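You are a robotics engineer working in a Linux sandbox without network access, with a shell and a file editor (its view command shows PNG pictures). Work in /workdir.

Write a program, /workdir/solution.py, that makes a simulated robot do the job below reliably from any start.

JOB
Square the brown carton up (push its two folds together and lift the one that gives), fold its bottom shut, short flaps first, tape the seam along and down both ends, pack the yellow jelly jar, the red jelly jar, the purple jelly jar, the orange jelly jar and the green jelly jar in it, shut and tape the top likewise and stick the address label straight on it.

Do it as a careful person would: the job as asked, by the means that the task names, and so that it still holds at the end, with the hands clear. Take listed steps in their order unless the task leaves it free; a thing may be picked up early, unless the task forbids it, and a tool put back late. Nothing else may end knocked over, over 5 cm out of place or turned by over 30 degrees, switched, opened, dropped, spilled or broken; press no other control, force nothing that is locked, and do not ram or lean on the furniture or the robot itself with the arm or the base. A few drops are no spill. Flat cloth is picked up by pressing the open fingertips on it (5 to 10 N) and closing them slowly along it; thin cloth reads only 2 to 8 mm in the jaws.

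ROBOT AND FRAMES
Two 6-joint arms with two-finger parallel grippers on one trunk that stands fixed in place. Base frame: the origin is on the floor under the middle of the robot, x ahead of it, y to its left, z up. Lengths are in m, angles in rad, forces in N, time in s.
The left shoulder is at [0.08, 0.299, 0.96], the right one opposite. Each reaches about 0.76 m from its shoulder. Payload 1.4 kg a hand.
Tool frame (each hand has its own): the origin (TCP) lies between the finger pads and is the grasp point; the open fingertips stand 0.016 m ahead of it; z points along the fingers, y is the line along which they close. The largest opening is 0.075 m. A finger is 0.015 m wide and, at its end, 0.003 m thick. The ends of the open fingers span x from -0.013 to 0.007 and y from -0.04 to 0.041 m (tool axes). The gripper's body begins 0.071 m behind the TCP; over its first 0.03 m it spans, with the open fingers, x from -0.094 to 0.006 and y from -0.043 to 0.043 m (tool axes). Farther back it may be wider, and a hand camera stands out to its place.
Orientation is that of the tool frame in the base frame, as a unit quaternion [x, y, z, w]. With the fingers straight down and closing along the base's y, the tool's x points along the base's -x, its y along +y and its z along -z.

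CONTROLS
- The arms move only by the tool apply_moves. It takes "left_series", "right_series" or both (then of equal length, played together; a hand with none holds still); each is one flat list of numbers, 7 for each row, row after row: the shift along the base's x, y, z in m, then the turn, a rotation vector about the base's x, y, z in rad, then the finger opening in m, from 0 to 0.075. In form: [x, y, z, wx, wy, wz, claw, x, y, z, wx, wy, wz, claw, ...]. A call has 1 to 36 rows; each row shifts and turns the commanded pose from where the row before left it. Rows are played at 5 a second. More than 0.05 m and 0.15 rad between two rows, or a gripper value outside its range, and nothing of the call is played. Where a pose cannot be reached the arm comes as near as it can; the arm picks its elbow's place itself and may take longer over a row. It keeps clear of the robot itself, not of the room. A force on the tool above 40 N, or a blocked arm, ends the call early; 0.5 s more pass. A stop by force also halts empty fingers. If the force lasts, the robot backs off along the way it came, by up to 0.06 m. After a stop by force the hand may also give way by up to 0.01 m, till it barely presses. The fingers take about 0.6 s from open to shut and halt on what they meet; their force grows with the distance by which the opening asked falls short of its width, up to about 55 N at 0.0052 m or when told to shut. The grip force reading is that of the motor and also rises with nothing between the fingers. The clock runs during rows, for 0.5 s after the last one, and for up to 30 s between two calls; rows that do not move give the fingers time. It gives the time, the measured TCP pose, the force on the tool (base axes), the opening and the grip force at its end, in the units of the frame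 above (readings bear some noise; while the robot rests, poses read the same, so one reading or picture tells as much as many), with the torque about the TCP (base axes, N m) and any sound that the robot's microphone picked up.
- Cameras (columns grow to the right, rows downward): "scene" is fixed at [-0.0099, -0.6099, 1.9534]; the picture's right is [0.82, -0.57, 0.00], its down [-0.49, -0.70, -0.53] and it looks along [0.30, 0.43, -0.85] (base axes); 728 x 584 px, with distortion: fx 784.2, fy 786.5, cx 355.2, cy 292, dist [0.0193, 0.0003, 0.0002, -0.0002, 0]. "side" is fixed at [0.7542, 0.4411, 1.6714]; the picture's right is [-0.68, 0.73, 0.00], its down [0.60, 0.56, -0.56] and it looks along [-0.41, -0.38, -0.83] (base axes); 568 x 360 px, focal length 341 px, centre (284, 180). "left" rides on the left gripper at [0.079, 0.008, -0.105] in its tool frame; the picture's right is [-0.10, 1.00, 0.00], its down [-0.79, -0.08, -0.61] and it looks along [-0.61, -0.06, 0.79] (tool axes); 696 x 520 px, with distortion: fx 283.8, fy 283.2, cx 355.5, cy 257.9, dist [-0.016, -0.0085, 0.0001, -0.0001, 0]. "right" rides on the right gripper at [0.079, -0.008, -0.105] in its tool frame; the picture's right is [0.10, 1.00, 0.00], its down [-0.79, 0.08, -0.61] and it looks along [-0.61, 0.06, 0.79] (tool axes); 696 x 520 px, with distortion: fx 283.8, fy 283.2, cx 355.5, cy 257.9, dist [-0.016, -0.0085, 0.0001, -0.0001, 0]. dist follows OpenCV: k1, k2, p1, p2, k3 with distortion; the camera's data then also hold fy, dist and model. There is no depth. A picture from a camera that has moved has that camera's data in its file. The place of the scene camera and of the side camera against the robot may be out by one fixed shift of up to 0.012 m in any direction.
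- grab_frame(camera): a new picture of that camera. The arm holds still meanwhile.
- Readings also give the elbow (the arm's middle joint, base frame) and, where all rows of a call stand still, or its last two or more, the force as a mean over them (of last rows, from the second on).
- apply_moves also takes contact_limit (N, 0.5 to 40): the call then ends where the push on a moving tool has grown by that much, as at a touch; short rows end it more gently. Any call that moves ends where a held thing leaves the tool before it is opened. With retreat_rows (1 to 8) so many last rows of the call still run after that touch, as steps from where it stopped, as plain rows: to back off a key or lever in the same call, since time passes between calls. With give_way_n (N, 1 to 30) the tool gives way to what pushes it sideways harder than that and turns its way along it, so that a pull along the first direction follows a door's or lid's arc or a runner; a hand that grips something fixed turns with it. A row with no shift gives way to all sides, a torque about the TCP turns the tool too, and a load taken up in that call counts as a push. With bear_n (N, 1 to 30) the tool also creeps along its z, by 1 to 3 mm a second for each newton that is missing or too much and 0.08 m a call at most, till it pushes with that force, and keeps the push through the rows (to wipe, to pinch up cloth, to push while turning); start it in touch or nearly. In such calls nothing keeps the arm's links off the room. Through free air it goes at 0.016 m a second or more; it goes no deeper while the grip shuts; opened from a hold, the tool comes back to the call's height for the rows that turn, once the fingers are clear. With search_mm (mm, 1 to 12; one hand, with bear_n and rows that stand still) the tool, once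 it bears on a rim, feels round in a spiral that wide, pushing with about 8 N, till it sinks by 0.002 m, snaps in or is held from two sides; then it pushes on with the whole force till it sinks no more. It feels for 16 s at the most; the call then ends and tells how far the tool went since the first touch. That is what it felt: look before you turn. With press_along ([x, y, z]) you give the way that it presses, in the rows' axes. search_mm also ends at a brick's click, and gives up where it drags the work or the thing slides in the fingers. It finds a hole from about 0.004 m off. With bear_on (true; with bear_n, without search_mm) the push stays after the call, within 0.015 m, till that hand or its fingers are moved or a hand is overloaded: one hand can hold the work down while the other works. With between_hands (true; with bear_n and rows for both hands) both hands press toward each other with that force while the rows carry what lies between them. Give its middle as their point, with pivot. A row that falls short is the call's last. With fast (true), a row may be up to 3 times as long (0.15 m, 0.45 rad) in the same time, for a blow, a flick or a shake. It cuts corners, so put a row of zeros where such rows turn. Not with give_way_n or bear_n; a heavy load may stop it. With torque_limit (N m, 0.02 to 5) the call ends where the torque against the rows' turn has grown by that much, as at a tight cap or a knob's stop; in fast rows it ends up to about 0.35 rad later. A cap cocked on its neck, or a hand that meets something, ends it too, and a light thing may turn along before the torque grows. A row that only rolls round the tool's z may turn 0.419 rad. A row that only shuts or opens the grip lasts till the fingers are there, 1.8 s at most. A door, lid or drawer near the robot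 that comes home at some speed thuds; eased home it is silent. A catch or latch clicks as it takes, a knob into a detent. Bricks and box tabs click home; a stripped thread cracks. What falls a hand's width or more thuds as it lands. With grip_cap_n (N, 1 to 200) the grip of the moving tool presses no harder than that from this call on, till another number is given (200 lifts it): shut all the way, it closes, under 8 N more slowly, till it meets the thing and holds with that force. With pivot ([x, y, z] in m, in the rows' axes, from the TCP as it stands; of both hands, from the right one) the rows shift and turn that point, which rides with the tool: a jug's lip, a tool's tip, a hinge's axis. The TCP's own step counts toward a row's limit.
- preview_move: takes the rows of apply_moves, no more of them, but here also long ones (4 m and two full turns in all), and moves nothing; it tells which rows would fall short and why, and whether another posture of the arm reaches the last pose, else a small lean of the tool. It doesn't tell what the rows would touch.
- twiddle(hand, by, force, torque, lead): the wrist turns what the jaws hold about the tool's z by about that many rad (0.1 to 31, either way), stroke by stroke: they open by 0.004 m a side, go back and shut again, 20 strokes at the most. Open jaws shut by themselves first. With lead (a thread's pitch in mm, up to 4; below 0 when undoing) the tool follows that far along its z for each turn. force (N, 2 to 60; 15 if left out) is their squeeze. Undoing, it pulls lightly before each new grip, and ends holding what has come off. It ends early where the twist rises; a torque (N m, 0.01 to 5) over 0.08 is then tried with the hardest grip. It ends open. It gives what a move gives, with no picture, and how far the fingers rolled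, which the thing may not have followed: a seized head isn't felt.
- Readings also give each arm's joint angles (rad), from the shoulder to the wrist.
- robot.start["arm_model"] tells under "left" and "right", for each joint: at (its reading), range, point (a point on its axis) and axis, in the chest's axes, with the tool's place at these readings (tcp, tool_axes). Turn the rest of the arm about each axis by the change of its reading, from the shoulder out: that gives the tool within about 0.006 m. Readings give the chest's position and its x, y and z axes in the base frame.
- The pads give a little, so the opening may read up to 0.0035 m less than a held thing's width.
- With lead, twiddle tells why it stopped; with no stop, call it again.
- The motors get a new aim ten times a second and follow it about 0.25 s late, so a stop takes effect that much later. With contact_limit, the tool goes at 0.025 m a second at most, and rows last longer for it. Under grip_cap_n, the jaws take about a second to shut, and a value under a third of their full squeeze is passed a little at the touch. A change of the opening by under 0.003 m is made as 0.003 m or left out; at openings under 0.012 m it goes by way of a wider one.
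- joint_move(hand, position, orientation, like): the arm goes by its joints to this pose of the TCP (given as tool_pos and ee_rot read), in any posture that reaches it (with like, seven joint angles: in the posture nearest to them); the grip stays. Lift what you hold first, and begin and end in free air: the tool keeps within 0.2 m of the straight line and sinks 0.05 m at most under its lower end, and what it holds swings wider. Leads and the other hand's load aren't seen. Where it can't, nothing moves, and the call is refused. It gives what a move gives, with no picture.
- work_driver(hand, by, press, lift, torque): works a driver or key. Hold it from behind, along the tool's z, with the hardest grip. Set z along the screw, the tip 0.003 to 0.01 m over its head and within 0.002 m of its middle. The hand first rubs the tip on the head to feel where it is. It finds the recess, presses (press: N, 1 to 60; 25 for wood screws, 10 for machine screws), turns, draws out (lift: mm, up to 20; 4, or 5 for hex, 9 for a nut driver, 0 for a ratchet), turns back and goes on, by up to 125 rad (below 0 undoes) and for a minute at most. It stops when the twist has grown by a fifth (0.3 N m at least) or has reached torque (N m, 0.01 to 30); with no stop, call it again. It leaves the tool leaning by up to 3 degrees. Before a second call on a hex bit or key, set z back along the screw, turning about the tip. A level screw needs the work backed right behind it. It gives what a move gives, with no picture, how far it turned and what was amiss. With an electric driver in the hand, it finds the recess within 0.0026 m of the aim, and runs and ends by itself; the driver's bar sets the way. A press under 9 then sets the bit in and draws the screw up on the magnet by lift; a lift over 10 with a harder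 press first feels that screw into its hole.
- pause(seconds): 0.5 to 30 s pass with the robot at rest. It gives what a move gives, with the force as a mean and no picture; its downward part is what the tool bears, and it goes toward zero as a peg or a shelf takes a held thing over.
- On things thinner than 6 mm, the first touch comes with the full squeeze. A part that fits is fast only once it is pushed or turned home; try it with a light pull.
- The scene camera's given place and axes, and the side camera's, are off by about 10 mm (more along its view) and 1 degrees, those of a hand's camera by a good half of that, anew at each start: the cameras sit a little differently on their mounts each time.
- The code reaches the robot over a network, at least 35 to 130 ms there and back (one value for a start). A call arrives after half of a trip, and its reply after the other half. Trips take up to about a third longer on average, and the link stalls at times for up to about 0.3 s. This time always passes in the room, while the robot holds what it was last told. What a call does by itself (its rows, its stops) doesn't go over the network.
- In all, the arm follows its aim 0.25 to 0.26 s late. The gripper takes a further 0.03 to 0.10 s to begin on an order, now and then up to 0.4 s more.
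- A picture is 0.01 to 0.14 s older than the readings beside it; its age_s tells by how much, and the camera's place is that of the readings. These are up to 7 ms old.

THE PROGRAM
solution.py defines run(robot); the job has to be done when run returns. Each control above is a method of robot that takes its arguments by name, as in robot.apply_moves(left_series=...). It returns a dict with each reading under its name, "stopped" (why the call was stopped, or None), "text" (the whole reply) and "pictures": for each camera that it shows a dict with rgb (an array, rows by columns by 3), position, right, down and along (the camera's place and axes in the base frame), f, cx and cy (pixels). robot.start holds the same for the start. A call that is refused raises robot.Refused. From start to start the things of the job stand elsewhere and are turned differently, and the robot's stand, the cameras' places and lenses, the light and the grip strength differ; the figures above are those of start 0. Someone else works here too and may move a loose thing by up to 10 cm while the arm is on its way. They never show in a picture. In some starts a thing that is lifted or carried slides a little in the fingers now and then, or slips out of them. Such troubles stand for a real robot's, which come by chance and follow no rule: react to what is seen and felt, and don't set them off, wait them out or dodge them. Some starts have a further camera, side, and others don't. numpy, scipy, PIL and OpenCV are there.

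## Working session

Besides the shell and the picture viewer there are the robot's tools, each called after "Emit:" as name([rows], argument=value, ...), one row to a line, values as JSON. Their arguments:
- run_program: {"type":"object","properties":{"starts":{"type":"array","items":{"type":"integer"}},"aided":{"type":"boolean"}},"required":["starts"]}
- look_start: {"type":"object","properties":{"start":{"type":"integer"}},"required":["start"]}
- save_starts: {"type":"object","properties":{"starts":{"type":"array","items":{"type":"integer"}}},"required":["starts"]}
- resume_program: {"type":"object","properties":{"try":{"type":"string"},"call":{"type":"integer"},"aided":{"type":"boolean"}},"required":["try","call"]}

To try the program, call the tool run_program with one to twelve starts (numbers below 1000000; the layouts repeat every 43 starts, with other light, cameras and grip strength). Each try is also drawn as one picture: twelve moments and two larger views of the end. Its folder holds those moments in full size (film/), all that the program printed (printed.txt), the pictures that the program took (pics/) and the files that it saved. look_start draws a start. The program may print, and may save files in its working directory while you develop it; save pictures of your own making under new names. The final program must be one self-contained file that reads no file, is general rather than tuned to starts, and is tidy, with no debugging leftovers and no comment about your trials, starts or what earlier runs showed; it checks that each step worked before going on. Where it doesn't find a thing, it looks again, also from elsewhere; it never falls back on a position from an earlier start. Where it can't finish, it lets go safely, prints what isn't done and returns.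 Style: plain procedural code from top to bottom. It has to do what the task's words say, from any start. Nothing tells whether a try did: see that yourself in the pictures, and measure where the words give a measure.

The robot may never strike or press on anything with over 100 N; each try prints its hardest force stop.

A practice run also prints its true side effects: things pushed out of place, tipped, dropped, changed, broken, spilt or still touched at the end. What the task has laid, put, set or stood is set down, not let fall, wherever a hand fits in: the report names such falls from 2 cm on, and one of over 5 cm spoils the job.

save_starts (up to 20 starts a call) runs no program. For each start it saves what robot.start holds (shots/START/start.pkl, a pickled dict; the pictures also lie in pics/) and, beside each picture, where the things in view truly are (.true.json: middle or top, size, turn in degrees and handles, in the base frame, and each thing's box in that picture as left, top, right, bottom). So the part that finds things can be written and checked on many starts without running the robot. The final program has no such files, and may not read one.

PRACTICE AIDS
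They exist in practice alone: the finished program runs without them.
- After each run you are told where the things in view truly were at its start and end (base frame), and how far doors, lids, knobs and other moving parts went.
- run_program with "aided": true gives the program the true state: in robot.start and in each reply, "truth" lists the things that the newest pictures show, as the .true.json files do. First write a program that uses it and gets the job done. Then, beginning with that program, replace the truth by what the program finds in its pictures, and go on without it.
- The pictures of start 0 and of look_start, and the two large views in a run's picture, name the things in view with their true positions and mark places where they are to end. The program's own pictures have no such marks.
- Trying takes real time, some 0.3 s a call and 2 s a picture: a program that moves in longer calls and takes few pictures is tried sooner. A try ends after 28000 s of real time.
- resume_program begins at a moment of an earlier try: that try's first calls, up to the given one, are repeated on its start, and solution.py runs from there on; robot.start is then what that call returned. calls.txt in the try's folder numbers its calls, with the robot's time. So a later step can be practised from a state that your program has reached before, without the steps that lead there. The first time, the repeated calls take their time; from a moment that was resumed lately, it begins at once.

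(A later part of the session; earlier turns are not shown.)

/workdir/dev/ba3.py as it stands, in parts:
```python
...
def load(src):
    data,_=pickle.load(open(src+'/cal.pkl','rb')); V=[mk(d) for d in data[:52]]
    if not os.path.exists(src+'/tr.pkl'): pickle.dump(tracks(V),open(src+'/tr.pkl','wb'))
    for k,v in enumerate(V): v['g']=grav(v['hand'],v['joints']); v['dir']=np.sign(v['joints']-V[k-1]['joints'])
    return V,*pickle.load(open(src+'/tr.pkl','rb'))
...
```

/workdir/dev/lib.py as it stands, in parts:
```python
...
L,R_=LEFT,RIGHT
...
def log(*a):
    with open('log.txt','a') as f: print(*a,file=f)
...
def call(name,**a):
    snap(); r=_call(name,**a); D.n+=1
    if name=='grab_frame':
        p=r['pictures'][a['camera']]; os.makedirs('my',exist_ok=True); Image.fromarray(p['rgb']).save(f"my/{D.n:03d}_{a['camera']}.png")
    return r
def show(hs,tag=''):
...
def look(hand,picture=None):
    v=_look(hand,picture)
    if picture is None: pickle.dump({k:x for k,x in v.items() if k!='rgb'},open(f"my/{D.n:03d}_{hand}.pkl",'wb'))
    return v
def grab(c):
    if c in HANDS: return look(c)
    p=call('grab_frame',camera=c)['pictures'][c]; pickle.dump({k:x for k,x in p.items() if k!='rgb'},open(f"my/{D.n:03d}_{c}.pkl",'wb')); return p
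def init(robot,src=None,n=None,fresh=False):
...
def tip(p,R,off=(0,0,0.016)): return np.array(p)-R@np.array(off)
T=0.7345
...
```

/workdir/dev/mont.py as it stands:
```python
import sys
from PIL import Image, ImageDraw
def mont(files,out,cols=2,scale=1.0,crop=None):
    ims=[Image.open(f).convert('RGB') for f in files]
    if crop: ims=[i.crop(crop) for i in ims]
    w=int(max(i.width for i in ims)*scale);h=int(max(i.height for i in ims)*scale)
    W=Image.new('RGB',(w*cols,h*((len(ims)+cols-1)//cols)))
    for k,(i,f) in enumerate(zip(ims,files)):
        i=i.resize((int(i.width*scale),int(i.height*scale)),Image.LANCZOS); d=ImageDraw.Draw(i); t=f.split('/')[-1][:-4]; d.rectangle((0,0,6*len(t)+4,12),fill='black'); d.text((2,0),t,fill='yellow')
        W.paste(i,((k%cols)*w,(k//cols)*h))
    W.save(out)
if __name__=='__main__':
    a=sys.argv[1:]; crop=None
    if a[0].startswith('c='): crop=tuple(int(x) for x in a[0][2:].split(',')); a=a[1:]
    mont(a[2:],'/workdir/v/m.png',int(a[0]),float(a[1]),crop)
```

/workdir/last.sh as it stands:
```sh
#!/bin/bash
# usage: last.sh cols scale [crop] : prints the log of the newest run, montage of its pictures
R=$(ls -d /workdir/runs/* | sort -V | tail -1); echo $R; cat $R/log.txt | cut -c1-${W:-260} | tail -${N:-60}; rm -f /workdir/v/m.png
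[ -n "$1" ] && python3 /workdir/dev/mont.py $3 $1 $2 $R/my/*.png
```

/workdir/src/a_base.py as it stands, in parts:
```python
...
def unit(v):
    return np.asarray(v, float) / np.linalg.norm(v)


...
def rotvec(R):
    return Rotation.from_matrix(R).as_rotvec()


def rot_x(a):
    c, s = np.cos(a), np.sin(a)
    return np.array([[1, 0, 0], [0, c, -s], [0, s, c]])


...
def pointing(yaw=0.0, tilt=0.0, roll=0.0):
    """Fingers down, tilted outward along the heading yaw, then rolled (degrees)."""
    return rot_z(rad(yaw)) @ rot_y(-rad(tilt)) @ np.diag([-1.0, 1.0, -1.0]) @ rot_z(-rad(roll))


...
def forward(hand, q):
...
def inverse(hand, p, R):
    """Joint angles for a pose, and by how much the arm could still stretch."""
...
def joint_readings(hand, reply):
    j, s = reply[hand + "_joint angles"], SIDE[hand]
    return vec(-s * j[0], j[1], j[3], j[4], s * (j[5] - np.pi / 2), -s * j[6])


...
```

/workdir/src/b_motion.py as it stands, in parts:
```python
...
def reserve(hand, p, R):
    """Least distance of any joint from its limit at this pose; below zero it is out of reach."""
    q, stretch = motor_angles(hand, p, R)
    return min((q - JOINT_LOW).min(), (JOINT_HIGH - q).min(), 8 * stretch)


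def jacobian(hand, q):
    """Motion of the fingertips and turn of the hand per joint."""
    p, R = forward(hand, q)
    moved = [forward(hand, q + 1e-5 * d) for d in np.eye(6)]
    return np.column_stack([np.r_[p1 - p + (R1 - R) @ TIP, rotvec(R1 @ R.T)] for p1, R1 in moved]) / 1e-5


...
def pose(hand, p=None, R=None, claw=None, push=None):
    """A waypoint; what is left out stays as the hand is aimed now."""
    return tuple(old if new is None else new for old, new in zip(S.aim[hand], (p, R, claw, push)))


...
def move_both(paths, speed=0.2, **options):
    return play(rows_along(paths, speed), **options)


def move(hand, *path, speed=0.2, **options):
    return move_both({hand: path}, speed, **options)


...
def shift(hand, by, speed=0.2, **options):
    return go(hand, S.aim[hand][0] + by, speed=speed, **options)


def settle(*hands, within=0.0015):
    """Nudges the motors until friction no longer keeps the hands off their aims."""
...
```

```bash
cd /workdir && ./last.sh 4 0.55; cat > dev/kp.py <<'EOF'
import sys; sys.path.insert(0,'/workdir/dev')
from lib import *
A=[];B=[]
for src in sys.argv[1:]:
  f=open(src+'/replies.pkl','rb')
  try:
    while 1:
        n,cmd,r=pickle.load(f)
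        for h in HANDS:
            q=joint_readings(h,r); J=jacobian(h,q); F=np.array(r[h+'_ft_force']); Tq=np.array(r[h+'_torque'])-np.cross(forward(h,q)[1]@TIP,F)
            A.append(inverse(h,*cmd[h])[0]-q); B.append(-J.T@np.r_[F,Tq])
  except EOFError: pass
A=np.array(A);B=np.array(B)
for j in range(6):
    c=np.polyfit(A[:,j],B[:,j],1); print(j,c,np.abs(B[:,j]).max().round(2),(B[:,j]-np.polyval(c,A[:,j])).std().round(2))
EOF
python3 dev/kp.py runs/019*
```

```text
/workdir/runs/019_start17
/workdir/runs/019_start17 28463ddb
#1 [3] L[0.299 0.123 0.88 ] e[-1 3 0] r1 F[-2 3 0] o75 g0 R[0.332 -0.223 0.882] e[2 -3 2] r1 F[0 0 1] o0 g41 C[0.445 0.085 0.742] y-90 t0 bb:0 bw:178 fb:0 lb:0 lw:2 rb:-0 rw:2
#2 [5] L[0.341 0.071 0.772] e[-1 1 2] r0 F[-2 2 2] o75 g0 R[0.336 -0.201 0.753] e[1 -2 1] r1 F[0 0 1] o0 g41 C[0.445 0.085 0.742] y-90 t0 bb:0 bw:178 fb:0 ft:0 lb:0 lw:2 rb:-0 rw:2
#3 [6] settle L[0.341 0.071 0.769] e[-1 1 -1] r0 F[-1 0 0] o75 g0 R[0.336 -0.199 0.752] e[1 0 -1] r0 F[-1 -1 1] o0 g42 C[0.445 0.085 0.742] y-90 t0 bb:0 bw:178 fb:0 ft:0 lb:0 lw:2 rb:-0 rw:2
#4 [8] L[0.355 0.069 0.769] e[0 -1 0] r0 F[-1 -1 2] o75 g0 C[0.445 0.085 0.742] y-90 t0 bb:0 bw:178 fb:0 ft:0 lb:0 lw:2 rb:-0 rw:2
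#5 [9] L[0.356 0.069 0.767] e[0 -1 3] r0 F[-2 0 4] o75 g0 C[0.445 0.085 0.742] y-90 t0 bb:0 bw:178 fb:-0 ft:0 lb:0 lw:2 rb:-0 rw:2
#6 [11] L[0.353 0.068 0.764] e[-3 -2 -1] r1 F[0 0 22] o74 g0 C[0.445 0.085 0.742] y-90 t0 bb:0 bw:178 fb:-0 ft:0 lb:0 lw:2 rb:-0 rw:2
#7 [13] R[0.338 -0.181 0.752] e[3 0 -1] r0 F[0 0 0] o0 g41 C[0.445 0.085 0.742] y-90 t0 bb:0 bw:178 fb:-0 ft:0 lb:0 lw:2 rb:-0 rw:2
#8 [14] R[0.336 -0.174 0.756] e[1 8 3] r2 F[-1 -7 -1] o0 g41 L[0.353 0.066 0.764] e[-3 -4 0] r2 F[0 6 22] o74 g0 C[0.445 0.085 0.742] y-90 t0 bb:0 bw:178 fb:-0 ft:0 lb:0 lw:2 rb:-0 rw:2
#9 [15] R[0.336 -0.173 0.768] e[1 8 3] r2 F[1 -8 -1] o0 g41 C[0.445 0.085 0.742] y-90 t0 bb:0 bw:173 fb:-0 ft:0 lb:0 lw:7 rb:-0 rw:7
#10 [17] R[0.332 -0.151 0.794] e[-3 27 14] r8 F[0 0 0] o0 g40 C[0.445 0.085 0.742] y-90 t0 bb:-0 bw:178 fb:-0 ft:0 lb:0 lw:2 rb:-0 rw:2
#11 [18] R[0.332 -0.145 0.815] e[-3 28 15] r8 F[0 0 -1] o0 g40 C[0.445 0.085 0.742] y-90 t0 bb:-0 bw:178 fb:-0 ft:0 lb:0 lw:2 rb:-0 rw:2
#12 [20] R[0.332 -0.132 0.84 ] e[-3 29 17] r9 F[0 0 -1] o0 g41 C[0.445 0.085 0.742] y-90 t0 bb:-0 bw:178 fb:-0 ft:0 lb:0 lw:2 rb:-0 rw:2
#13 [21] R[0.333 -0.119 0.862] e[-2 28 18] r9 F[0 0 -1] o0 g41 C[0.445 0.085 0.742] y-90 t0 bb:-0 bw:178 fb:-0 ft:0 lb:0 lw:2 rb:-0 rw:2
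#14 [23] R[0.333 -0.099 0.881] e[-2 30 19] r10 F[0 0 -1] o0 g40 C[0.445 0.085 0.742] y-90 t0 bb:-0 bw:178 fb:-0 ft:0 lb:0 lw:2 rb:-0 rw:2
#18 [26] R[0.336 -0.124 0.864] e[1 5 2] r1 F[-1 0 0] o0 g41 C[0.445 0.085 0.742] y-90 t0 bb:-0 bw:178 fb:-0 ft:0 lb:0 lw:2 rb:-0 rw:2
#19 [28] R[0.335 -0.186 0.861] e[0 3 -1] r0 F[-1 1 -1] o0 g41 C[0.445 0.085 0.742] y-90 t0 bb:-0 bw:178 fb:-0 ft:0 lb:0 lw:2 rb:-0 rw:2
#20 [28] L[0.353 0.066 0.764] e[-3 -4 -1] r2 F[1 4 22] o74 g0 C[0.445 0.085 0.742] y-90 t0 bb:-0 bw:178 fb:-0 ft:0 lb:0 lw:2 rb:-0 rw:2
0 [76.813 -0.111] 2.21 0.27
1 [76.662 -0.153] 7.26 0.29
2 [67.757 -0.152] 3.79 0.36
3 [10.767 -0.148] 1.19 0.18
4 [9.427 0.042] 1.72 0.11
5 [10.515  0.003] 0.42 0.05
```

View /workdir/v/m.png

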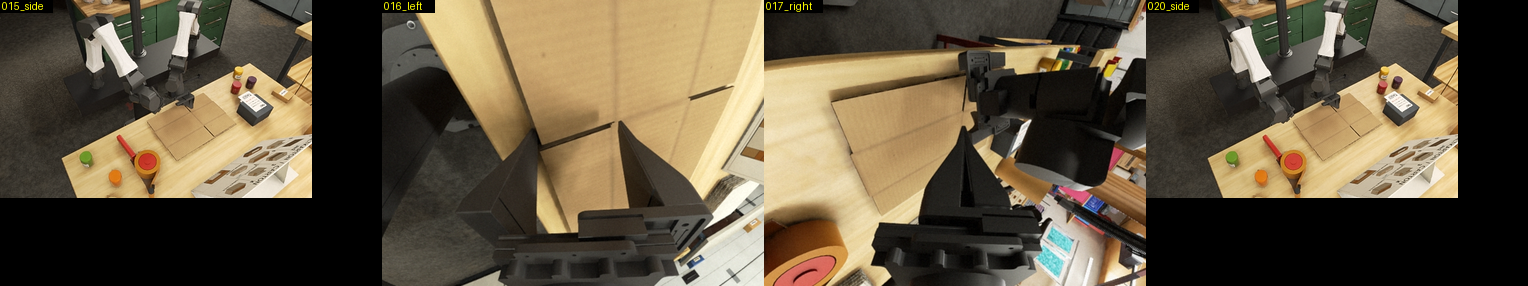

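```bash
cd /workdir
cat > solution.py <<'EOF'
import sys; sys.path.insert(0,'/workdir/dev')
from lib import *
@main
def run(robot):
    init(robot)
    RL=pointing(0,33,-90); RR=pointing(90,42,-90)
    move_both({L:[pose(L,vec(0.30,0.12,0.88),RL,0.0)],R_:[pose(R_,vec(0.33,-0.22,0.88),RR,0.0)]})
    move_both({L:[pose(L,tip([0.308,0.07,T+0.008],RL))],R_:[pose(R_,tip([0.335,-0.19,T+0.005],RR))]},speed=0.1); settle(L,R_)
    go(L,tip([0.325,0.07,T+0.008],RL),speed=0.02)
    go(L,tip([0.325,0.07,T+0.004],RL),speed=0.02); go(L,push=vec(3,0,-20)); grab(L)
    go(R_,tip([0.335,-0.168,T+0.003],RR),speed=0.02)
    move_both({R_:[pose(R_,push=vec(0,8,-2))],L:[pose(L,push=vec(3,-4,-20))]})
    for a in (6,12,20,30,40,50):
        go(R_,tip([0.335,-0.021-0.145*np.cos(rad(a)),T-0.003+0.145*np.sin(rad(a))],RR),push=vec(0,8,0),speed=0.03)
    grab('side'); grab(L); grab(R_)
    go(R_,push=NO_PUSH)
    shift(R_,[0,-0.06,0],speed=0.03);  grab('side'); show([L])
EOF
```

```text
(no output)
```

Emit:
run_program(starts=[17], aided=true)

```text
start 17: the program ran to its end; ended at 29 s after 21 calls; force stops 0; side effects: pc carton front bottom is still touched; picture: runs/020_start17/film.png
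truly, at the start (base frame, m): brown carton middle [0.445, 0.085, 0.742], turned -90.0 degrees; jelly jar middle [0.331, 0.439, 0.772], turned 65.0 degrees; brown carton inside top [0.4, 0.085, 0.818], turned -90.0 degrees; jelly jar middle [0.409, 0.342, 0.772], turned -115.0 degrees; jelly jar middle [0.426, 0.441, 0.772], turned -154.0 degrees; jelly jar middle [0.51, -0.43, 0.772], turned -110.0 degrees; jelly jar middle [0.369, -0.496, 0.772], turned 27.0 degrees; address label middle [0.54, 0.305, 0.815], turned -90.0 degrees; red tape gun middle [0.489, -0.303, 0.769], turned 5.0 degrees; parcel twine middle [0.61, -0.49, 0.778], turned -90.0 degrees; brown carton right bottom flap middle [0.36, -0.1, 0.744], turned to -0.0 degrees (shut 90.0, open 0.0); gift tag box middle [0.57, 0.535, 0.755], turned -82.0 degrees; brown carton right wall middle [0.445, -0.1, 0.744], turned to 2.0 degrees (shut 90.0, open 0.0); brown carton back bottom flap middle [0.356, -0.065, 0.751], turned to 0.0 degrees (shut 90.0, open 0.0); brown carton back wall middle [0.445, -0.065, 0.751], turned to 178.0 degrees (shut 90.0, open 0.0); label feeder middle [0.566, 0.305, 0.777], turned -90.0 degrees
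truly, at the end (base frame, m): brown carton middle [0.445, 0.085, 0.742], turned -90.0 degrees; jelly jar middle [0.331, 0.439, 0.772], turned 65.0 degrees; brown carton inside top [0.401, 0.085, 0.819], turned -90.0 degrees; jelly jar middle [0.409, 0.342, 0.772], turned -115.0 degrees; jelly jar middle [0.426, 0.441, 0.772], turned -154.0 degrees; jelly jar middle [0.51, -0.43, 0.772], turned -110.0 degrees; jelly jar middle [0.369, -0.496, 0.772], turned 27.0 degrees; address label middle [0.54, 0.305, 0.815], turned -90.0 degrees; brown carton front bottom flap middle [0.356, 0.085, 0.742], turned to -0.3 degrees (shut 90.0, open 0.0); brown carton left bottom flap middle [0.36, 0.124, 0.767], turned to -0.0 degrees (shut 90.0, open 0.0); brown carton back bottom flap middle [0.356, -0.059, 0.789], turned to -0.8 degrees (shut 90.0, open 0.0); brown carton right bottom flap middle [0.36, -0.097, 0.764], turned to 0.9 degrees (shut 90.0, open 0.0); brown carton left wall middle [0.445, 0.124, 0.767], turned to 16.6 degrees (shut 90.0, open 0.0); brown carton back wall middle [0.445, -0.059, 0.789], turned to 163.4 degrees (shut 90.0, open 0.0); brown carton right wall middle [0.445, -0.097, 0.763], turned to 16.6 degrees (shut 90.0, open 0.0); brown carton front top flap middle [0.534, 0.085, 0.742], turned to 0.1 degrees (shut 90.0, open 0.0)
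truly, parts that move: brown carton right bottom flap turns from 90 (shut) to 0 (open) degrees: -0 at the start, -0.1 to 1.3 on the way, 0.9 at the end; brown carton right wall turns from 90 (shut) to 0 (open) degrees: 2 at the start, 2 to 53.8 on the way, 16.6 at the end; brown carton back bottom flap turns from 90 (shut) to 0 (open) degrees: 0 at the start, -0.8 to 0.2 on the way, -0.8 at the end; brown carton back wall turns from 90 (shut) to 0 (open) degrees: 178 at the start, 126.2 to 178 on the way, 163.4 at the end; brown carton left bottom flap turns from 90 (shut) to 0 (open) degrees: 0 at the start, 0 to 0 on the way, -0 at the end; brown carton front bottom flap turns from 90 (shut) to 0 (open) degrees: 0 at the start, -0.3 to 2.8 on the way, -0.3 at the end; brown carton left wall turns from 90 (shut) to 0 (open) degrees: 2 at the start, 2 to 53.8 on the way, 16.6 at the end; brown carton front top flap turns from 90 (shut) to 0 (open) degrees: 0 at the start, 0 to 0.1 on the way, 0.1 at the end
```

```bash
cd /workdir && ./last.sh 3 0.6
```

```text
/workdir/runs/020_start17
/workdir/runs/020_start17 28463ddb
#1 [3] L[0.299 0.123 0.881] e[-1 3 1] r1 F[1 -1 1] o0 g41 R[0.331 -0.223 0.881] e[1 -3 1] r1 F[-1 0 1] o0 g41 C[0.445 0.085 0.742] y-90 t0 bb:0 bw:178 fb:0 lb:0 lw:2 rb:-0 rw:2
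#2 [6] L[0.3 0.073 0.757] e[1 3 1] r0 F[-2 2 2] o0 g41 R[0.336 -0.203 0.752] e[1 -2 1] r1 F[0 -1 1] o0 g41 C[0.445 0.085 0.742] y-90 t0 bb:0 bw:178 fb:0 lb:0 lw:2 rb:-0 rw:2
#3 [6] settle L[0.299 0.069 0.756] e[0 -1 0] r0 F[0 1 0] o0 g41 R[0.336 -0.201 0.751] e[1 0 0] r1 F[-1 0 0] o0 g41 C[0.445 0.085 0.742] y-90 t0 bb:0 bw:178 fb:0 lb:0 lw:2 rb:-0 rw:2
#4 [8] L[0.314 0.068 0.756] e[-2 -2 1] r0 F[0 1 1] o0 g41 C[0.445 0.085 0.742] y-90 t0 bb:0 bw:178 fb:0 lb:0 lw:2 rb:-0 rw:2
#5 [9] L[0.314 0.068 0.753] e[-2 -2 1] r0 F[-1 3 2] o0 g41 C[0.445 0.085 0.742] y-90 t0 bb:0 bw:178 fb:0 lb:0 lw:2 rb:-0 rw:2
#6 [11] L[0.312 0.069 0.749] e[-4 -1 -3] r1 F[-3 -1 18] o0 g41 C[0.445 0.085 0.742] y-90 t0 bb:0 bw:178 fb:-0 lb:0 lw:2 rb:-0 rw:2
#8 [14] R[0.338 -0.18 0.749] e[3 -1 0] r0 F[0 0 1] o0 g41 C[0.445 0.085 0.742] y-90 t0 bb:0 bw:178 fb:-0 lb:0 lw:2 rb:-0 rw:2
#9 [15] R[0.337 -0.175 0.75 ] e[2 4 0] r1 F[0 -5 -1] o0 g40 L[0.313 0.067 0.75 ] e[-4 -3 -2] r1 F[-3 4 19] o0 g41 C[0.445 0.085 0.742] y-90 t0 bb:0 bw:178 fb:-0 lb:0 lw:2 rb:-0 rw:2
#10 [16] R[0.335 -0.174 0.756] e[0 2 -2] r1 F[0 -8 -2] o0 g41 C[0.445 0.085 0.742] y-90 t0 bb:-0 bw:177 fb:-0 lb:0 lw:3 rb:-0 rw:3
#11 [17] R[0.336 -0.173 0.772] e[1 1 -1] r1 F[0 -8 -1] o0 g41 C[0.445 0.085 0.742] y-90 t0 bb:-0 bw:171 fb:-0 lb:0 lw:9 rb:-0 rw:9
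#12 [19] R[0.336 -0.168 0.791] e[1 0 -2] r1 F[0 -10 0] o0 g41 C[0.445 0.085 0.742] y-90 t0 bb:-0 bw:163 fb:-0 ft:0 lb:0 lw:17 rb:-0 rw:17
#13 [20] R[0.335 -0.157 0.817] e[0 0 1] r1 F[-2 -8 2] o0 g41 C[0.445 0.085 0.742] y-90 t1 bb:0 bw:152 fb:1 ft:0 lb:0 lw:28 rb:0 rw:28
#14 [22] R[0.331 -0.139 0.841] e[-4 4 4] r3 F[-1 -7 2] o0 g41 C[0.445 0.085 0.744] y-90 t3 bb:-0 bw:140 fb:2 ft:0 lb:-0 lw:40 rb:0 rw:40
#15 [24] R[0.329 -0.115 0.864] e[-6 10 10] r4 F[2 -6 2] o0 g40 C[0.445 0.085 0.744] y-90 t3 bb:-0 bw:127 fb:3 ft:-0 lb:-0 lw:53 rb:1 rw:53
#19 [26] R[0.332 -0.125 0.856] e[-3 -1 1] r1 F[1 -2 1] o0 g41 C[0.445 0.085 0.743] y-90 t2 bb:-0 bw:133 fb:2 ft:-0 lb:-0 lw:47 rb:1 rw:47
#20 [29] R[0.335 -0.182 0.854] e[0 3 -1] r0 F[-2 1 -1] o0 g41 C[0.445 0.085 0.742] y-90 t0 bb:-1 bw:163 fb:-0 ft:0 lb:-0 lw:17 rb:1 rw:17
#21 [29] L[0.313 0.067 0.749] e[-4 -3 -3] r1 F[-2 4 19] o0 g42 C[0.445 0.085 0.742] y-90 t0 bb:-1 bw:163 fb:-0 ft:0 lb:-0 lw:17 rb:1 rw:17
```

View /workdir/v/m.png

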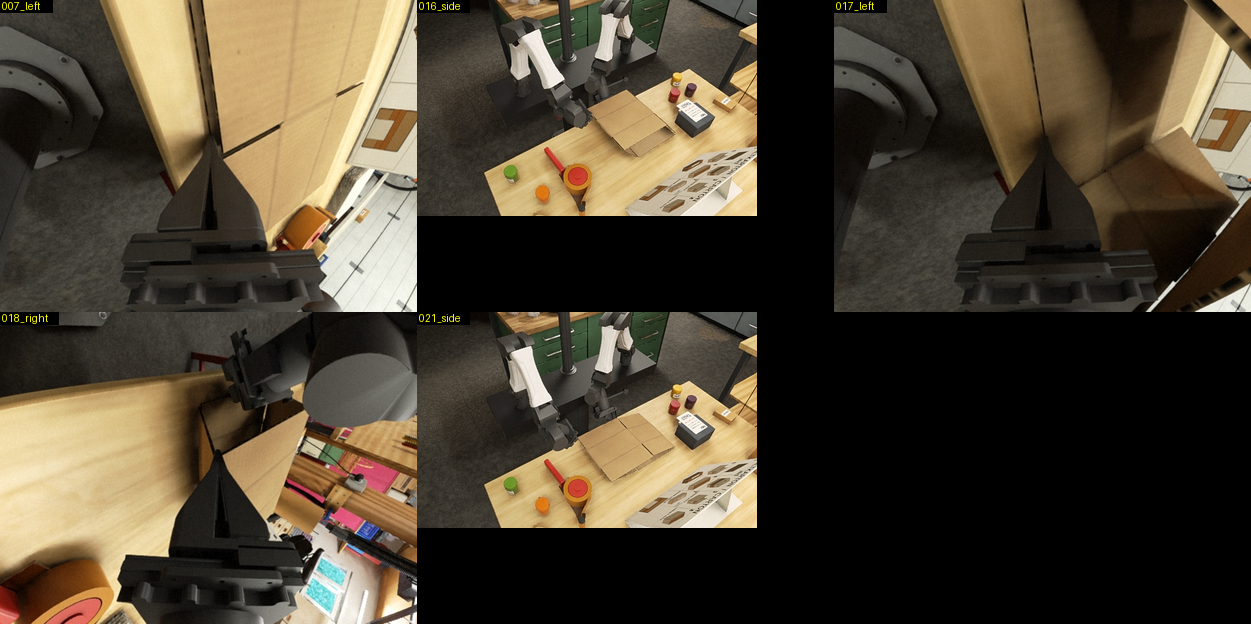

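```bash
cd /workdir && cat > solution.py <<'EOF'
import sys; sys.path.insert(0,'/workdir/dev')
from lib import *
@main
def run(robot):
    init(robot,'020',15)
    RR=S.aim[R_][1]
    def arc(a,f): go(R_,tip([0.335,-0.021-0.145*np.cos(rad(a)),T-0.006+0.145*np.sin(rad(a))],RR),push=vec(0,f,0),speed=0.05)
    for a in (65,80,95): arc(a,5)
    for a,f in ((80,2),(65,0),(50,0),(40,0)): arc(a,f)
    for a in (60,80,95,105,115,125): arc(a,5)
    grab('side'); grab('scene')
    for a,f in ((115,2),(100,0),(85,0),(70,0)): arc(a,f)
    grab('side'); show([L])
EOF
```

```text
(no output)
```

Emit:
resume_program(try="runs/020_start17", call=15, aided=true)

```text
start 17: the program ran to its end; ended at 49 s after 20 calls; force stops 0; side effects: pc carton front bottom is still touched; pc carton back bottom is still touched; pc carton right bottom is still touched; picture: runs/021_start17/film.png
truly, at the start (base frame, m): brown carton middle [0.445, 0.085, 0.742], turned -90.0 degrees; jelly jar middle [0.331, 0.439, 0.772], turned 65.0 degrees; brown carton inside top [0.4, 0.085, 0.818], turned -90.0 degrees; jelly jar middle [0.409, 0.342, 0.772], turned -115.0 degrees; jelly jar middle [0.426, 0.441, 0.772], turned -154.0 degrees; jelly jar middle [0.51, -0.43, 0.772], turned -110.0 degrees; jelly jar middle [0.369, -0.496, 0.772], turned 27.0 degrees; address label middle [0.54, 0.305, 0.815], turned -90.0 degrees; red tape gun middle [0.489, -0.303, 0.769], turned 5.0 degrees; parcel twine middle [0.61, -0.49, 0.778], turned -90.0 degrees; brown carton right bottom flap middle [0.36, -0.1, 0.744], turned to -0.0 degrees (shut 90.0, open 0.0); gift tag box middle [0.57, 0.535, 0.755], turned -82.0 degrees; brown carton right wall middle [0.445,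 -0.1, 0.744], turned to 2.0 degrees (shut 90.0, open 0.0); brown carton back bottom flap middle [0.356, -0.065, 0.751], turned to 0.0 degrees (shut 90.0, open 0.0); brown carton back wall middle [0.445, -0.065, 0.751], turned to 178.0 degrees (shut 90.0, open 0.0); label feeder middle [0.566, 0.305, 0.777], turned -90.0 degrees
truly, at the end (base frame, m): brown carton middle [0.445, 0.085, 0.742], turned -90.0 degrees; jelly jar middle [0.331, 0.439, 0.772], turned 65.0 degrees; brown carton inside top [0.401, 0.085, 0.819], turned -90.0 degrees; jelly jar middle [0.409, 0.342, 0.772], turned -115.0 degrees; jelly jar middle [0.426, 0.441, 0.772], turned -154.0 degrees; jelly jar middle [0.51, -0.43, 0.772], turned -110.0 degrees; jelly jar middle [0.369, -0.496, 0.772], turned 27.0 degrees; address label middle [0.54, 0.305, 0.815], turned -90.0 degrees; brown carton front bottom flap middle [0.356, 0.085, 0.742], turned to -0.1 degrees (shut 90.0, open 0.0); brown carton right bottom flap middle [0.361, -0.057, 0.811], turned to -3.3 degrees (shut 90.0, open 0.0); brown carton back bottom flap middle [0.357, 0.027, 0.884], turned to -0.4 degrees (shut 90.0, open 0.0); brown carton left bottom flap middle [0.36, 0.168, 0.814], turned to -0.0 degrees (shut 90.0, open 0.0); brown carton right wall middle [0.445, -0.055, 0.812], turned to 67.4 degrees (shut 90.0, open 0.0); brown carton back wall middle [0.445, 0.028, 0.884], turned to 112.6 degrees (shut 90.0, open 0.0); brown carton left wall middle [0.445, 0.168, 0.814], turned to 67.4 degrees (shut 90.0, open 0.0); brown carton front top flap middle [0.534, 0.085, 0.742], turned to 0.1 degrees (shut 90.0, open 0.0)
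truly, parts that move: brown carton right bottom flap turns from 90 (shut) to 0 (open) degrees: -0 at the start, -3.3 to 2.7 on the way, -3.3 at the end; brown carton right wall turns from 90 (shut) to 0 (open) degrees: 2 at the start, 2 to 115 on the way, 67.4 at the end; brown carton back bottom flap turns from 90 (shut) to 0 (open) degrees: 0 at the start, -2.5 to 0.2 on the way, -0.4 at the end; brown carton back wall turns from 90 (shut) to 0 (open) degrees: 178 at the start, 65 to 178 on the way, 112.6 at the end; brown carton left bottom flap turns from 90 (shut) to 0 (open) degrees: 0 at the start, 0 to 0 on the way, -0 at the end; brown carton front bottom flap turns from 90 (shut) to 0 (open) degrees: 0 at the start, -0.4 to 2.8 on the way, -0.1 at the end; brown carton left wall turns from 90 (shut) to 0 (open) degrees: 2 at the start, 2 to 115 on the way, 67.4 at the end; brown carton front top flap turns from 90 (shut) to 0 (open) degrees: 0 at the start, 0 to 0.1 on the way, 0.1 at the end
```

```bash
cd /workdir && ./last.sh 3 0.7
```

```text
/workdir/runs/021_start17
#16 [25] R[0.329 -0.083 0.883] e[-6 10 11] r5 F[-4 -4 1] o0 g41 C[0.445 0.085 0.744] y-90 t2 bb:-0 bw:112 fb:2 ft:-0 lb:-0 lw:68 rb:2 rw:68
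#17 [26] R[0.332 -0.047 0.894] e[-3 10 11] r4 F[-2 -3 1] o0 g41 C[0.445 0.085 0.742] y-90 t0 bb:-0 bw:98 fb:0 ft:-0 lb:-0 lw:82 rb:3 rw:82
#18 [28] R[0.332 -0.008 0.895] e[-3 11 11] r4 F[-2 -2 0] o0 g41 C[0.445 0.085 0.742] y-90 t0 bb:-0 bw:84 fb:-0 lb:-0 lw:96 rb:2 rt:-0 rw:96
#19 [29] R[0.332 -0.044 0.894] e[-3 13 11] r4 F[0 -1 1] o0 g41 C[0.445 0.085 0.742] y-90 t0 bb:-1 bw:98 fb:0 lb:-0 lw:82 rb:1 rt:-0 rw:82
#20 [31] R[0.333 -0.088 0.878] e[-2 5 6] r2 F[0 -2 2] o0 g41 C[0.445 0.085 0.742] y-90 t1 bb:-1 bw:116 fb:1 lb:-0 lw:64 rb:-1 rt:-0 rw:64
#21 [32] R[0.334 -0.122 0.854] e[-1 3 2] r0 F[0 0 2] o0 g42 C[0.445 0.085 0.742] y-90 t1 bb:-0 bw:131 fb:1 lb:-0 lw:49 rb:-2 rt:-0 rw:49
#22 [34] R[0.335 -0.14 0.835] e[0 3 1] r0 F[1 0 1] o0 g41 C[0.445 0.085 0.742] y-90 t0 bb:0 bw:142 fb:-0 lb:-0 lw:38 rb:-3 rt:-0 rw:38
#23 [35] R[0.333 -0.096 0.87 ] e[-2 8 4] r3 F[2 -2 -1] o0 g40 C[0.445 0.085 0.742] y-90 t1 bb:-0 bw:120 fb:0 lb:-0 lw:60 rb:-3 rt:-0 rw:60
#24 [38] R[0.333 -0.047 0.889] e[-2 10 6] r3 F[-4 -3 0] o0 g41 C[0.445 0.085 0.742] y-90 t0 bb:-1 bw:100 fb:-0 lb:-0 lw:80 rb:-2 rt:-0 rw:80
#25 [39] R[0.332 -0.01 0.892] e[-3 9 7] r3 F[-2 -3 0] o0 g41 C[0.445 0.085 0.742] y-90 t0 bb:-1 bw:86 fb:-0 lb:-0 lw:94 rb:-1 rt:-0 rw:94
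#26 [40] R[0.331 0.015 0.888] e[-4 9 7] r3 F[-2 -3 1] o0 g41 C[0.445 0.085 0.742] y-90 t0 bb:-1 bw:76 fb:-0 lb:-0 lw:104 rb:-1 rt:-0 rw:104
#27 [41] R[0.33 0.035 0.881] e[-5 6 9] r4 F[-4 -7 1] o0 g41 C[0.445 0.085 0.742] y-90 t0 bb:-1 bw:68 fb:-0 lb:-0 lw:112 rb:-1 rt:-0 rw:112
#28 [43] R[0.32 0.043 0.878] e[-15 -8 19] r7 F[-2 -19 10] o0 g41 C[0.445 0.085 0.75] y-90 t4 bb:-2 bw:65 fb:1 lb:-0 lw:115 rb:-1 rt:-0 rw:115
#31 [45] R[0.326 0.038 0.879] e[-9 8 7] r3 F[2 -2 2] o0 g41 C[0.445 0.085 0.743] y-90 t1 bb:-2 bw:67 fb:1 ft:0 lb:-0 lw:113 rb:-1 rw:113
#32 [46] R[0.329 0.002 0.888] e[-6 8 5] r3 F[2 1 1] o0 g41 C[0.445 0.085 0.742] y-90 t0 bb:-1 bw:82 fb:-0 ft:0 lb:-0 lw:98 rb:-2 rw:98
#33 [48] R[0.331 -0.039 0.889] e[-4 5 4] r2 F[2 1 1] o0 g41 C[0.445 0.085 0.742] y-90 t0 bb:-1 bw:97 fb:-0 ft:0 lb:-0 lw:83 rb:-2 rw:83
#34 [49] R[0.332 -0.078 0.877] e[-3 3 0] r1 F[1 -1 0] o0 g41 C[0.445 0.085 0.742] y-90 t0 bb:-0 bw:113 fb:-0 ft:0 lb:-0 lw:67 rb:-3 rw:67
#35 [49] L[0.313 0.067 0.749] e[-4 -3 -3] r1 F[-4 4 19] o0 g41 C[0.445 0.085 0.742] y-90 t0 bb:-0 bw:113 fb:-0 ft:0 lb:-0 lw:67 rb:-3 rw:67
```

View /workdir/v/m.png

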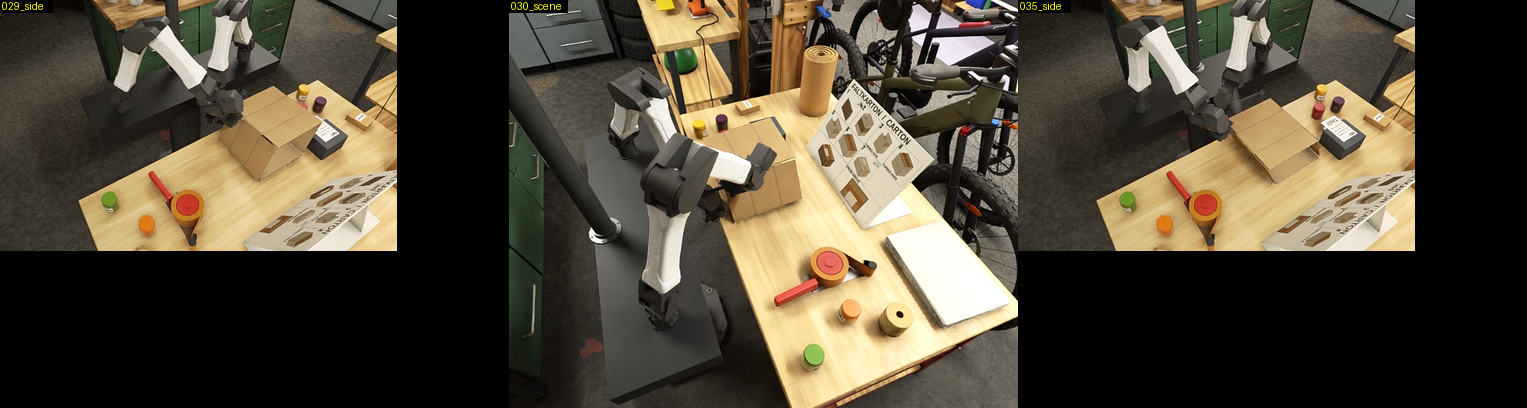

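```bash
cd /workdir && cat > solution.py <<'EOF'
import sys; sys.path.insert(0,'/workdir/dev')
from lib import *
@main
def run(robot):
    init(robot,'021',28)
    RR=S.aim[R_][1]
    def P(a,f,r=0.145): return pose(R_,tip([0.335,-0.021-r*np.cos(rad(a)),T-0.006+r*np.sin(rad(a))],RR),push=vec(0,f,0))
    def back():
        move(R_,P(110,0),P(90,0),P(70,0),P(50,0),speed=0.1); move(R_,P(30,0),P(25,0,0.19),speed=0.1)
        for k in range(2): call('pause',seconds=3); show([R_])
    back()
    for hold in (20,):
        move(R_,P(20,0,0.17),P(25,0,0.145),P(40,3),P(60,5),P(80,5),P(100,5),P(112,5),speed=0.1); call('pause',seconds=hold); show([R_]); back()
    grab('side')
EOF
```

```text
(no output)
```

Emit:
resume_program(try="runs/021_start17", call=28, aided=true)

```text
start 17: the program ran to its end; ended at 92 s after 11 calls; force stops 0; side effects: pc carton front bottom is still touched; picture: runs/022_start17/film.png
truly, at the start (base frame, m): brown carton middle [0.445, 0.085, 0.742], turned -90.0 degrees; jelly jar middle [0.331, 0.439, 0.772], turned 65.0 degrees; brown carton inside top [0.4, 0.085, 0.818], turned -90.0 degrees; jelly jar middle [0.409, 0.342, 0.772], turned -115.0 degrees; jelly jar middle [0.426, 0.441, 0.772], turned -154.0 degrees; jelly jar middle [0.51, -0.43, 0.772], turned -110.0 degrees; jelly jar middle [0.369, -0.496, 0.772], turned 27.0 degrees; address label middle [0.54, 0.305, 0.815], turned -90.0 degrees; red tape gun middle [0.489, -0.303, 0.769], turned 5.0 degrees; parcel twine middle [0.61, -0.49, 0.778], turned -90.0 degrees; brown carton right bottom flap middle [0.36, -0.1, 0.744], turned to -0.0 degrees (shut 90.0, open 0.0); gift tag box middle [0.57, 0.535, 0.755], turned -82.0 degrees; brown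 carton right wall middle [0.445, -0.1, 0.744], turned to 2.0 degrees (shut 90.0, open 0.0); brown carton back bottom flap middle [0.356, -0.065, 0.751], turned to 0.0 degrees (shut 90.0, open 0.0); brown carton back wall middle [0.445, -0.065, 0.751], turned to 178.0 degrees (shut 90.0, open 0.0); label feeder middle [0.566, 0.305, 0.777], turned -90.0 degrees
truly, at the end (base frame, m): brown carton middle [0.446, 0.085, 0.742], turned -90.0 degrees; jelly jar middle [0.331, 0.439, 0.772], turned 65.0 degrees; brown carton inside top [0.401, 0.085, 0.819], turned -90.0 degrees; jelly jar middle [0.409, 0.342, 0.772], turned -115.0 degrees; jelly jar middle [0.426, 0.441, 0.772], turned -154.0 degrees; jelly jar middle [0.51, -0.43, 0.772], turned -110.0 degrees; jelly jar middle [0.369, -0.496, 0.772], turned 27.0 degrees; address label middle [0.54, 0.305, 0.815], turned -90.0 degrees; brown carton front bottom flap middle [0.357, 0.085, 0.742], turned to -0.4 degrees (shut 90.0, open 0.0); brown carton left bottom flap middle [0.361, 0.138, 0.793], turned to -0.0 degrees (shut 90.0, open 0.0); brown carton back bottom flap middle [0.357, -0.032, 0.84], turned to -0.5 degrees (shut 90.0, open 0.0); brown carton right bottom flap middle [0.361, -0.085, 0.789], turned to -1.5 degrees (shut 90.0, open 0.0); brown carton left wall middle [0.446, 0.138, 0.792], turned to 38.8 degrees (shut 90.0, open 0.0); brown carton back wall middle [0.446, -0.032, 0.84], turned to 141.2 degrees (shut 90.0, open 0.0); brown carton right wall middle [0.446, -0.085, 0.789], turned to 38.8 degrees (shut 90.0, open 0.0); red tape gun middle [0.489, -0.303, 0.769], turned 5.0 degrees
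truly, parts that move: brown carton right bottom flap turns from 90 (shut) to 0 (open) degrees: -0 at the start, -3 to 2.7 on the way, -1.5 at the end; brown carton right wall turns from 90 (shut) to 0 (open) degrees: 2 at the start, 2 to 114.8 on the way, 38.8 at the end; brown carton back bottom flap turns from 90 (shut) to 0 (open) degrees: 0 at the start, -2.4 to 0.1 on the way, -0.5 at the end; brown carton back wall turns from 90 (shut) to 0 (open) degrees: 178 at the start, 65.2 to 178 on the way, 141.2 at the end; brown carton front bottom flap turns from 90 (shut) to 0 (open) degrees: 2.8 at the start, -0.5 to 2.8 on the way, -0.4 at the end; brown carton left bottom flap turns from 90 (shut) to 0 (open) degrees: -0 at the start, -0 to -0 on the way, -0 at the end; brown carton left wall turns from 90 (shut) to 0 (open) degrees: 53.3 at the start, 34 to 114.8 on the way, 38.8 at the end; brown carton front top flap turns from 90 (shut) to 0 (open) degrees: -0 at the start, -0 to -0 on the way, -0 at the end
```

```bash
cd /workdir && ./last.sh
```

```text
/workdir/runs/022_start17
#29 [46] R[0.334 -0.122 0.852] e[-1 3 1] r0 F[1 1 1] o0 g41 C[0.445 0.085 0.742] y-90 t0 bb:-0 bw:132 fb:-0 lb:-0 lw:48 rb:-3 rt:-0 rw:48
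#30 [47] R[0.334 -0.201 0.82 ] e[-1 3 -1] r0 F[-1 1 0] o0 g40 C[0.445 0.085 0.742] y-90 t0 bb:-1 bw:146 fb:-0 lb:-0 lw:34 rb:-2 rw:34
#31 [51] R[0.334 -0.201 0.82 ] e[-1 3 -1] r0 F[-1 1 0] o0 g41 C[0.445 0.085 0.742] y-90 t0 bb:-1 bw:146 fb:-0 lb:-0 lw:34 rb:-2 rw:34
#32 [55] R[0.334 -0.201 0.82 ] e[-1 3 -1] r0 F[-1 1 0] o0 g42 C[0.445 0.085 0.742] y-90 t0 bb:-1 bw:146 fb:-0 lb:-0 lw:34 rb:-2 rw:34
#33 [59] R[0.333 0.032 0.884] e[-2 9 9] r3 F[0 -2 0] o0 g41 C[0.445 0.085 0.742] y-90 t0 bb:-1 bw:68 fb:-0 lb:-0 lw:112 rb:1 rt:-0 rw:112
#34 [79] R[0.333 0.033 0.884] e[-2 10 9] r3 F[-1 -2 0] o0 g41 C[0.446 0.085 0.742] y-90 t0 bb:-1 bw:67 fb:-0 lb:-0 lw:113 rb:1 rt:-0 rw:113
#35 [82] R[0.336 -0.121 0.854] e[1 4 3] r1 F[1 1 1] o0 g41 C[0.446 0.085 0.743] y-90 t1 bb:-1 bw:131 fb:1 lb:-0 lw:49 rb:-2 rt:-0 rw:49
#36 [84] R[0.334 -0.201 0.821] e[-1 3 0] r0 F[2 2 0] o0 g41 C[0.446 0.085 0.742] y-90 t0 bb:-0 bw:141 fb:-0 lb:-0 lw:39 rb:-2 rw:39
#37 [88] R[0.334 -0.201 0.821] e[-1 3 0] r0 F[-1 1 0] o0 g40 C[0.446 0.085 0.742] y-90 t0 bb:-0 bw:141 fb:-0 lb:-0 lw:39 rb:-2 rw:39
#38 [91] R[0.334 -0.201 0.821] e[-1 2 0] r0 F[-1 1 0] o0 g41 C[0.446 0.085 0.742] y-90 t0 bb:-0 bw:141 fb:-0 lb:-0 lw:39 rb:-2 rw:39
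```

```bash
cd /workdir
cat > solution.py <<'EOF'
import sys; sys.path.insert(0,'/workdir/dev')
from lib import *
def camto(h,c,target,up):
    v=S.views[0 if h==L else 1]; m,A=v['mount']
    z=unit(np.array(target)-c); best=None
    for a in range(0,360,10):
        x=unit(np.cross(z,[np.cos(rad(a)),np.sin(rad(a)),0.01])); C=np.column_stack([x,np.cross(z,x),z])@rot_x(rad(-up)); R=C@A.T; p=c-R@m
        s=min(reserve(h,p,R),0.3)-abs(rotvec(R@S.aim[h][1].T)).sum()*0.02
        if (p+R@TIP)[2]>0.82 and (best is None or s>best[0]): best=(s,p,R)
    log(best[0]); go(h,best[1],best[2],0.075); look(h)
@main
def run(robot):
    init(robot)
    for c,t in (((0.49,-0.30,0.99),(0.50,-0.30,0.77)),((0.57,-0.30,0.95),(0.59,-0.30,0.77)),((0.55,-0.17,0.93),(0.59,-0.30,0.77)),((0.55,-0.45,0.93),(0.59,-0.30,0.77)),((0.42,-0.45,0.93),(0.45,-0.31,0.77)),((0.40,-0.2,0.93),(0.45,-0.31,0.77))):
        camto(R_,np.array(c),t,18)
EOF
```

```text
(no output)
```

Emit:
run_program(starts=[17])

```text
start 17: the program ran to its end; ended at 4 s after 2 calls; force stops 0; side effects: none; picture: runs/023_start17/film.png
truly, at the start (base frame, m): brown carton middle [0.445, 0.085, 0.742], turned -90.0 degrees; jelly jar middle [0.331, 0.439, 0.772], turned 65.0 degrees; brown carton inside top [0.4, 0.085, 0.818], turned -90.0 degrees; jelly jar middle [0.409, 0.342, 0.772], turned -115.0 degrees; jelly jar middle [0.426, 0.441, 0.772], turned -154.0 degrees; jelly jar middle [0.51, -0.43, 0.772], turned -110.0 degrees; jelly jar middle [0.369, -0.496, 0.772], turned 27.0 degrees; address label middle [0.54, 0.305, 0.815], turned -90.0 degrees; red tape gun middle [0.489, -0.303, 0.769], turned 5.0 degrees; parcel twine middle [0.61, -0.49, 0.778], turned -90.0 degrees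; brown carton right bottom flap middle [0.36, -0.1, 0.744], turned to -0.0 degrees (shut 90.0, open 0.0); gift tag box middle [0.57, 0.535, 0.755], turned -82.0 degrees; brown carton right wall middle [0.445, -0.1, 0.744], turned to 2.0 degrees (shut 90.0, open 0.0); brown carton back bottom flap middle [0.356, -0.065, 0.751], turned to 0.0 degrees (shut 90.0, open 0.0); brown carton back wall middle [0.445, -0.065, 0.751], turned to 178.0 degrees (shut 90.0, open 0.0); label feeder middle [0.566, 0.305, 0.777], turned -90.0 degrees
truly, at the end (base frame, m): brown carton middle [0.445, 0.085, 0.742], turned -90.0 degrees; jelly jar middle [0.331, 0.439, 0.772], turned 65.0 degrees; brown carton inside top [0.4, 0.085, 0.818], turned -90.0 degrees; jelly jar middle [0.409, 0.342, 0.772], turned -115.0 degrees; jelly jar middle [0.426, 0.441, 0.772], turned -154.0 degrees; jelly jar middle [0.51, -0.43, 0.772], turned -110.0 degrees; jelly jar middle [0.369, -0.496, 0.772], turned 27.0 degrees; address label middle [0.54, 0.305, 0.815], turned -90.0 degrees; red tape gun middle [0.489, -0.303, 0.769], turned 5.0 degrees; brown carton right wall middle [0.445, -0.1, 0.744], turned to 2.0 degrees (shut 90.0, open 0.0); brown carton right top flap middle [0.53, -0.1, 0.744], turned to -0.0 degrees (shut 90.0, open 0.0); brown carton right bottom flap middle [0.36, -0.1, 0.744], turned to -0.0 degrees (shut 90.0, open 0.0); brown carton back wall middle [0.445, -0.065, 0.751], turned to 178.0 degrees (shut 90.0, open 0.0); brown carton back top flap middle [0.534, -0.065, 0.751], turned to 0.0 degrees (shut 90.0, open 0.0); brown carton back bottom flap middle [0.356, -0.065, 0.751], turned to 0.0 degrees (shut 90.0, open 0.0); parcel twine middle [0.61, -0.49, 0.778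], turned -90.0 degrees
truly, parts that move: brown carton right bottom flap turns from 90 (shut) to 0 (open) degrees: -0 at the start, -0 to -0 on the way, -0 at the end; brown carton right wall turns from 90 (shut) to 0 (open) degrees: 2 at the start, 2 to 2 on the way, 2 at the end; brown carton back bottom flap turns from 90 (shut) to 0 (open) degrees: 0 at the start, 0 to 0 on the way, 0 at the end; brown carton back wall turns from 90 (shut) to 0 (open) degrees: 178 at the start, 178 to 178 on the way, 178 at the end; brown carton right top flap turns from 90 (shut) to 0 (open) degrees: -0 at the start, -0 to -0 on the way, -0 at the end; brown carton back top flap turns from 90 (shut) to 0 (open) degrees: 0 at the start, 0 to 0 on the way, 0 at the end; brown carton front top flap turns from 90 (shut) to 0 (open) degrees: 0 at the start, 0 to 0 on the way, 0 at the end
```

```bash
cd /workdir && ./last.sh 3 0.85
```

```text
/workdir/runs/023_start17
/workdir/runs/023_start17 28463ddb
0.2562216632719654
#1 [3] R[0.488 -0.263 0.865] e[-1 -2 2] r1 F[3 0 0] o75 g0 
Traceback (most recent call last):
  File "/workdir/dev/lib.py", line 73, in run
    try: f(robot)
         ~^^^^^^^
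  File "solution.py", line 15, in run
    camto(R_,np.array(c),t,18)
    ~~~~~^^^^^^^^^^^^^^^^^^^^^
  File "solution.py", line 10, in camto
    log(best[0]); go(h,best[1],best[2],0.075); look(h)
        ~~~~^^^
TypeError: 'NoneType' object is not subscriptable
```

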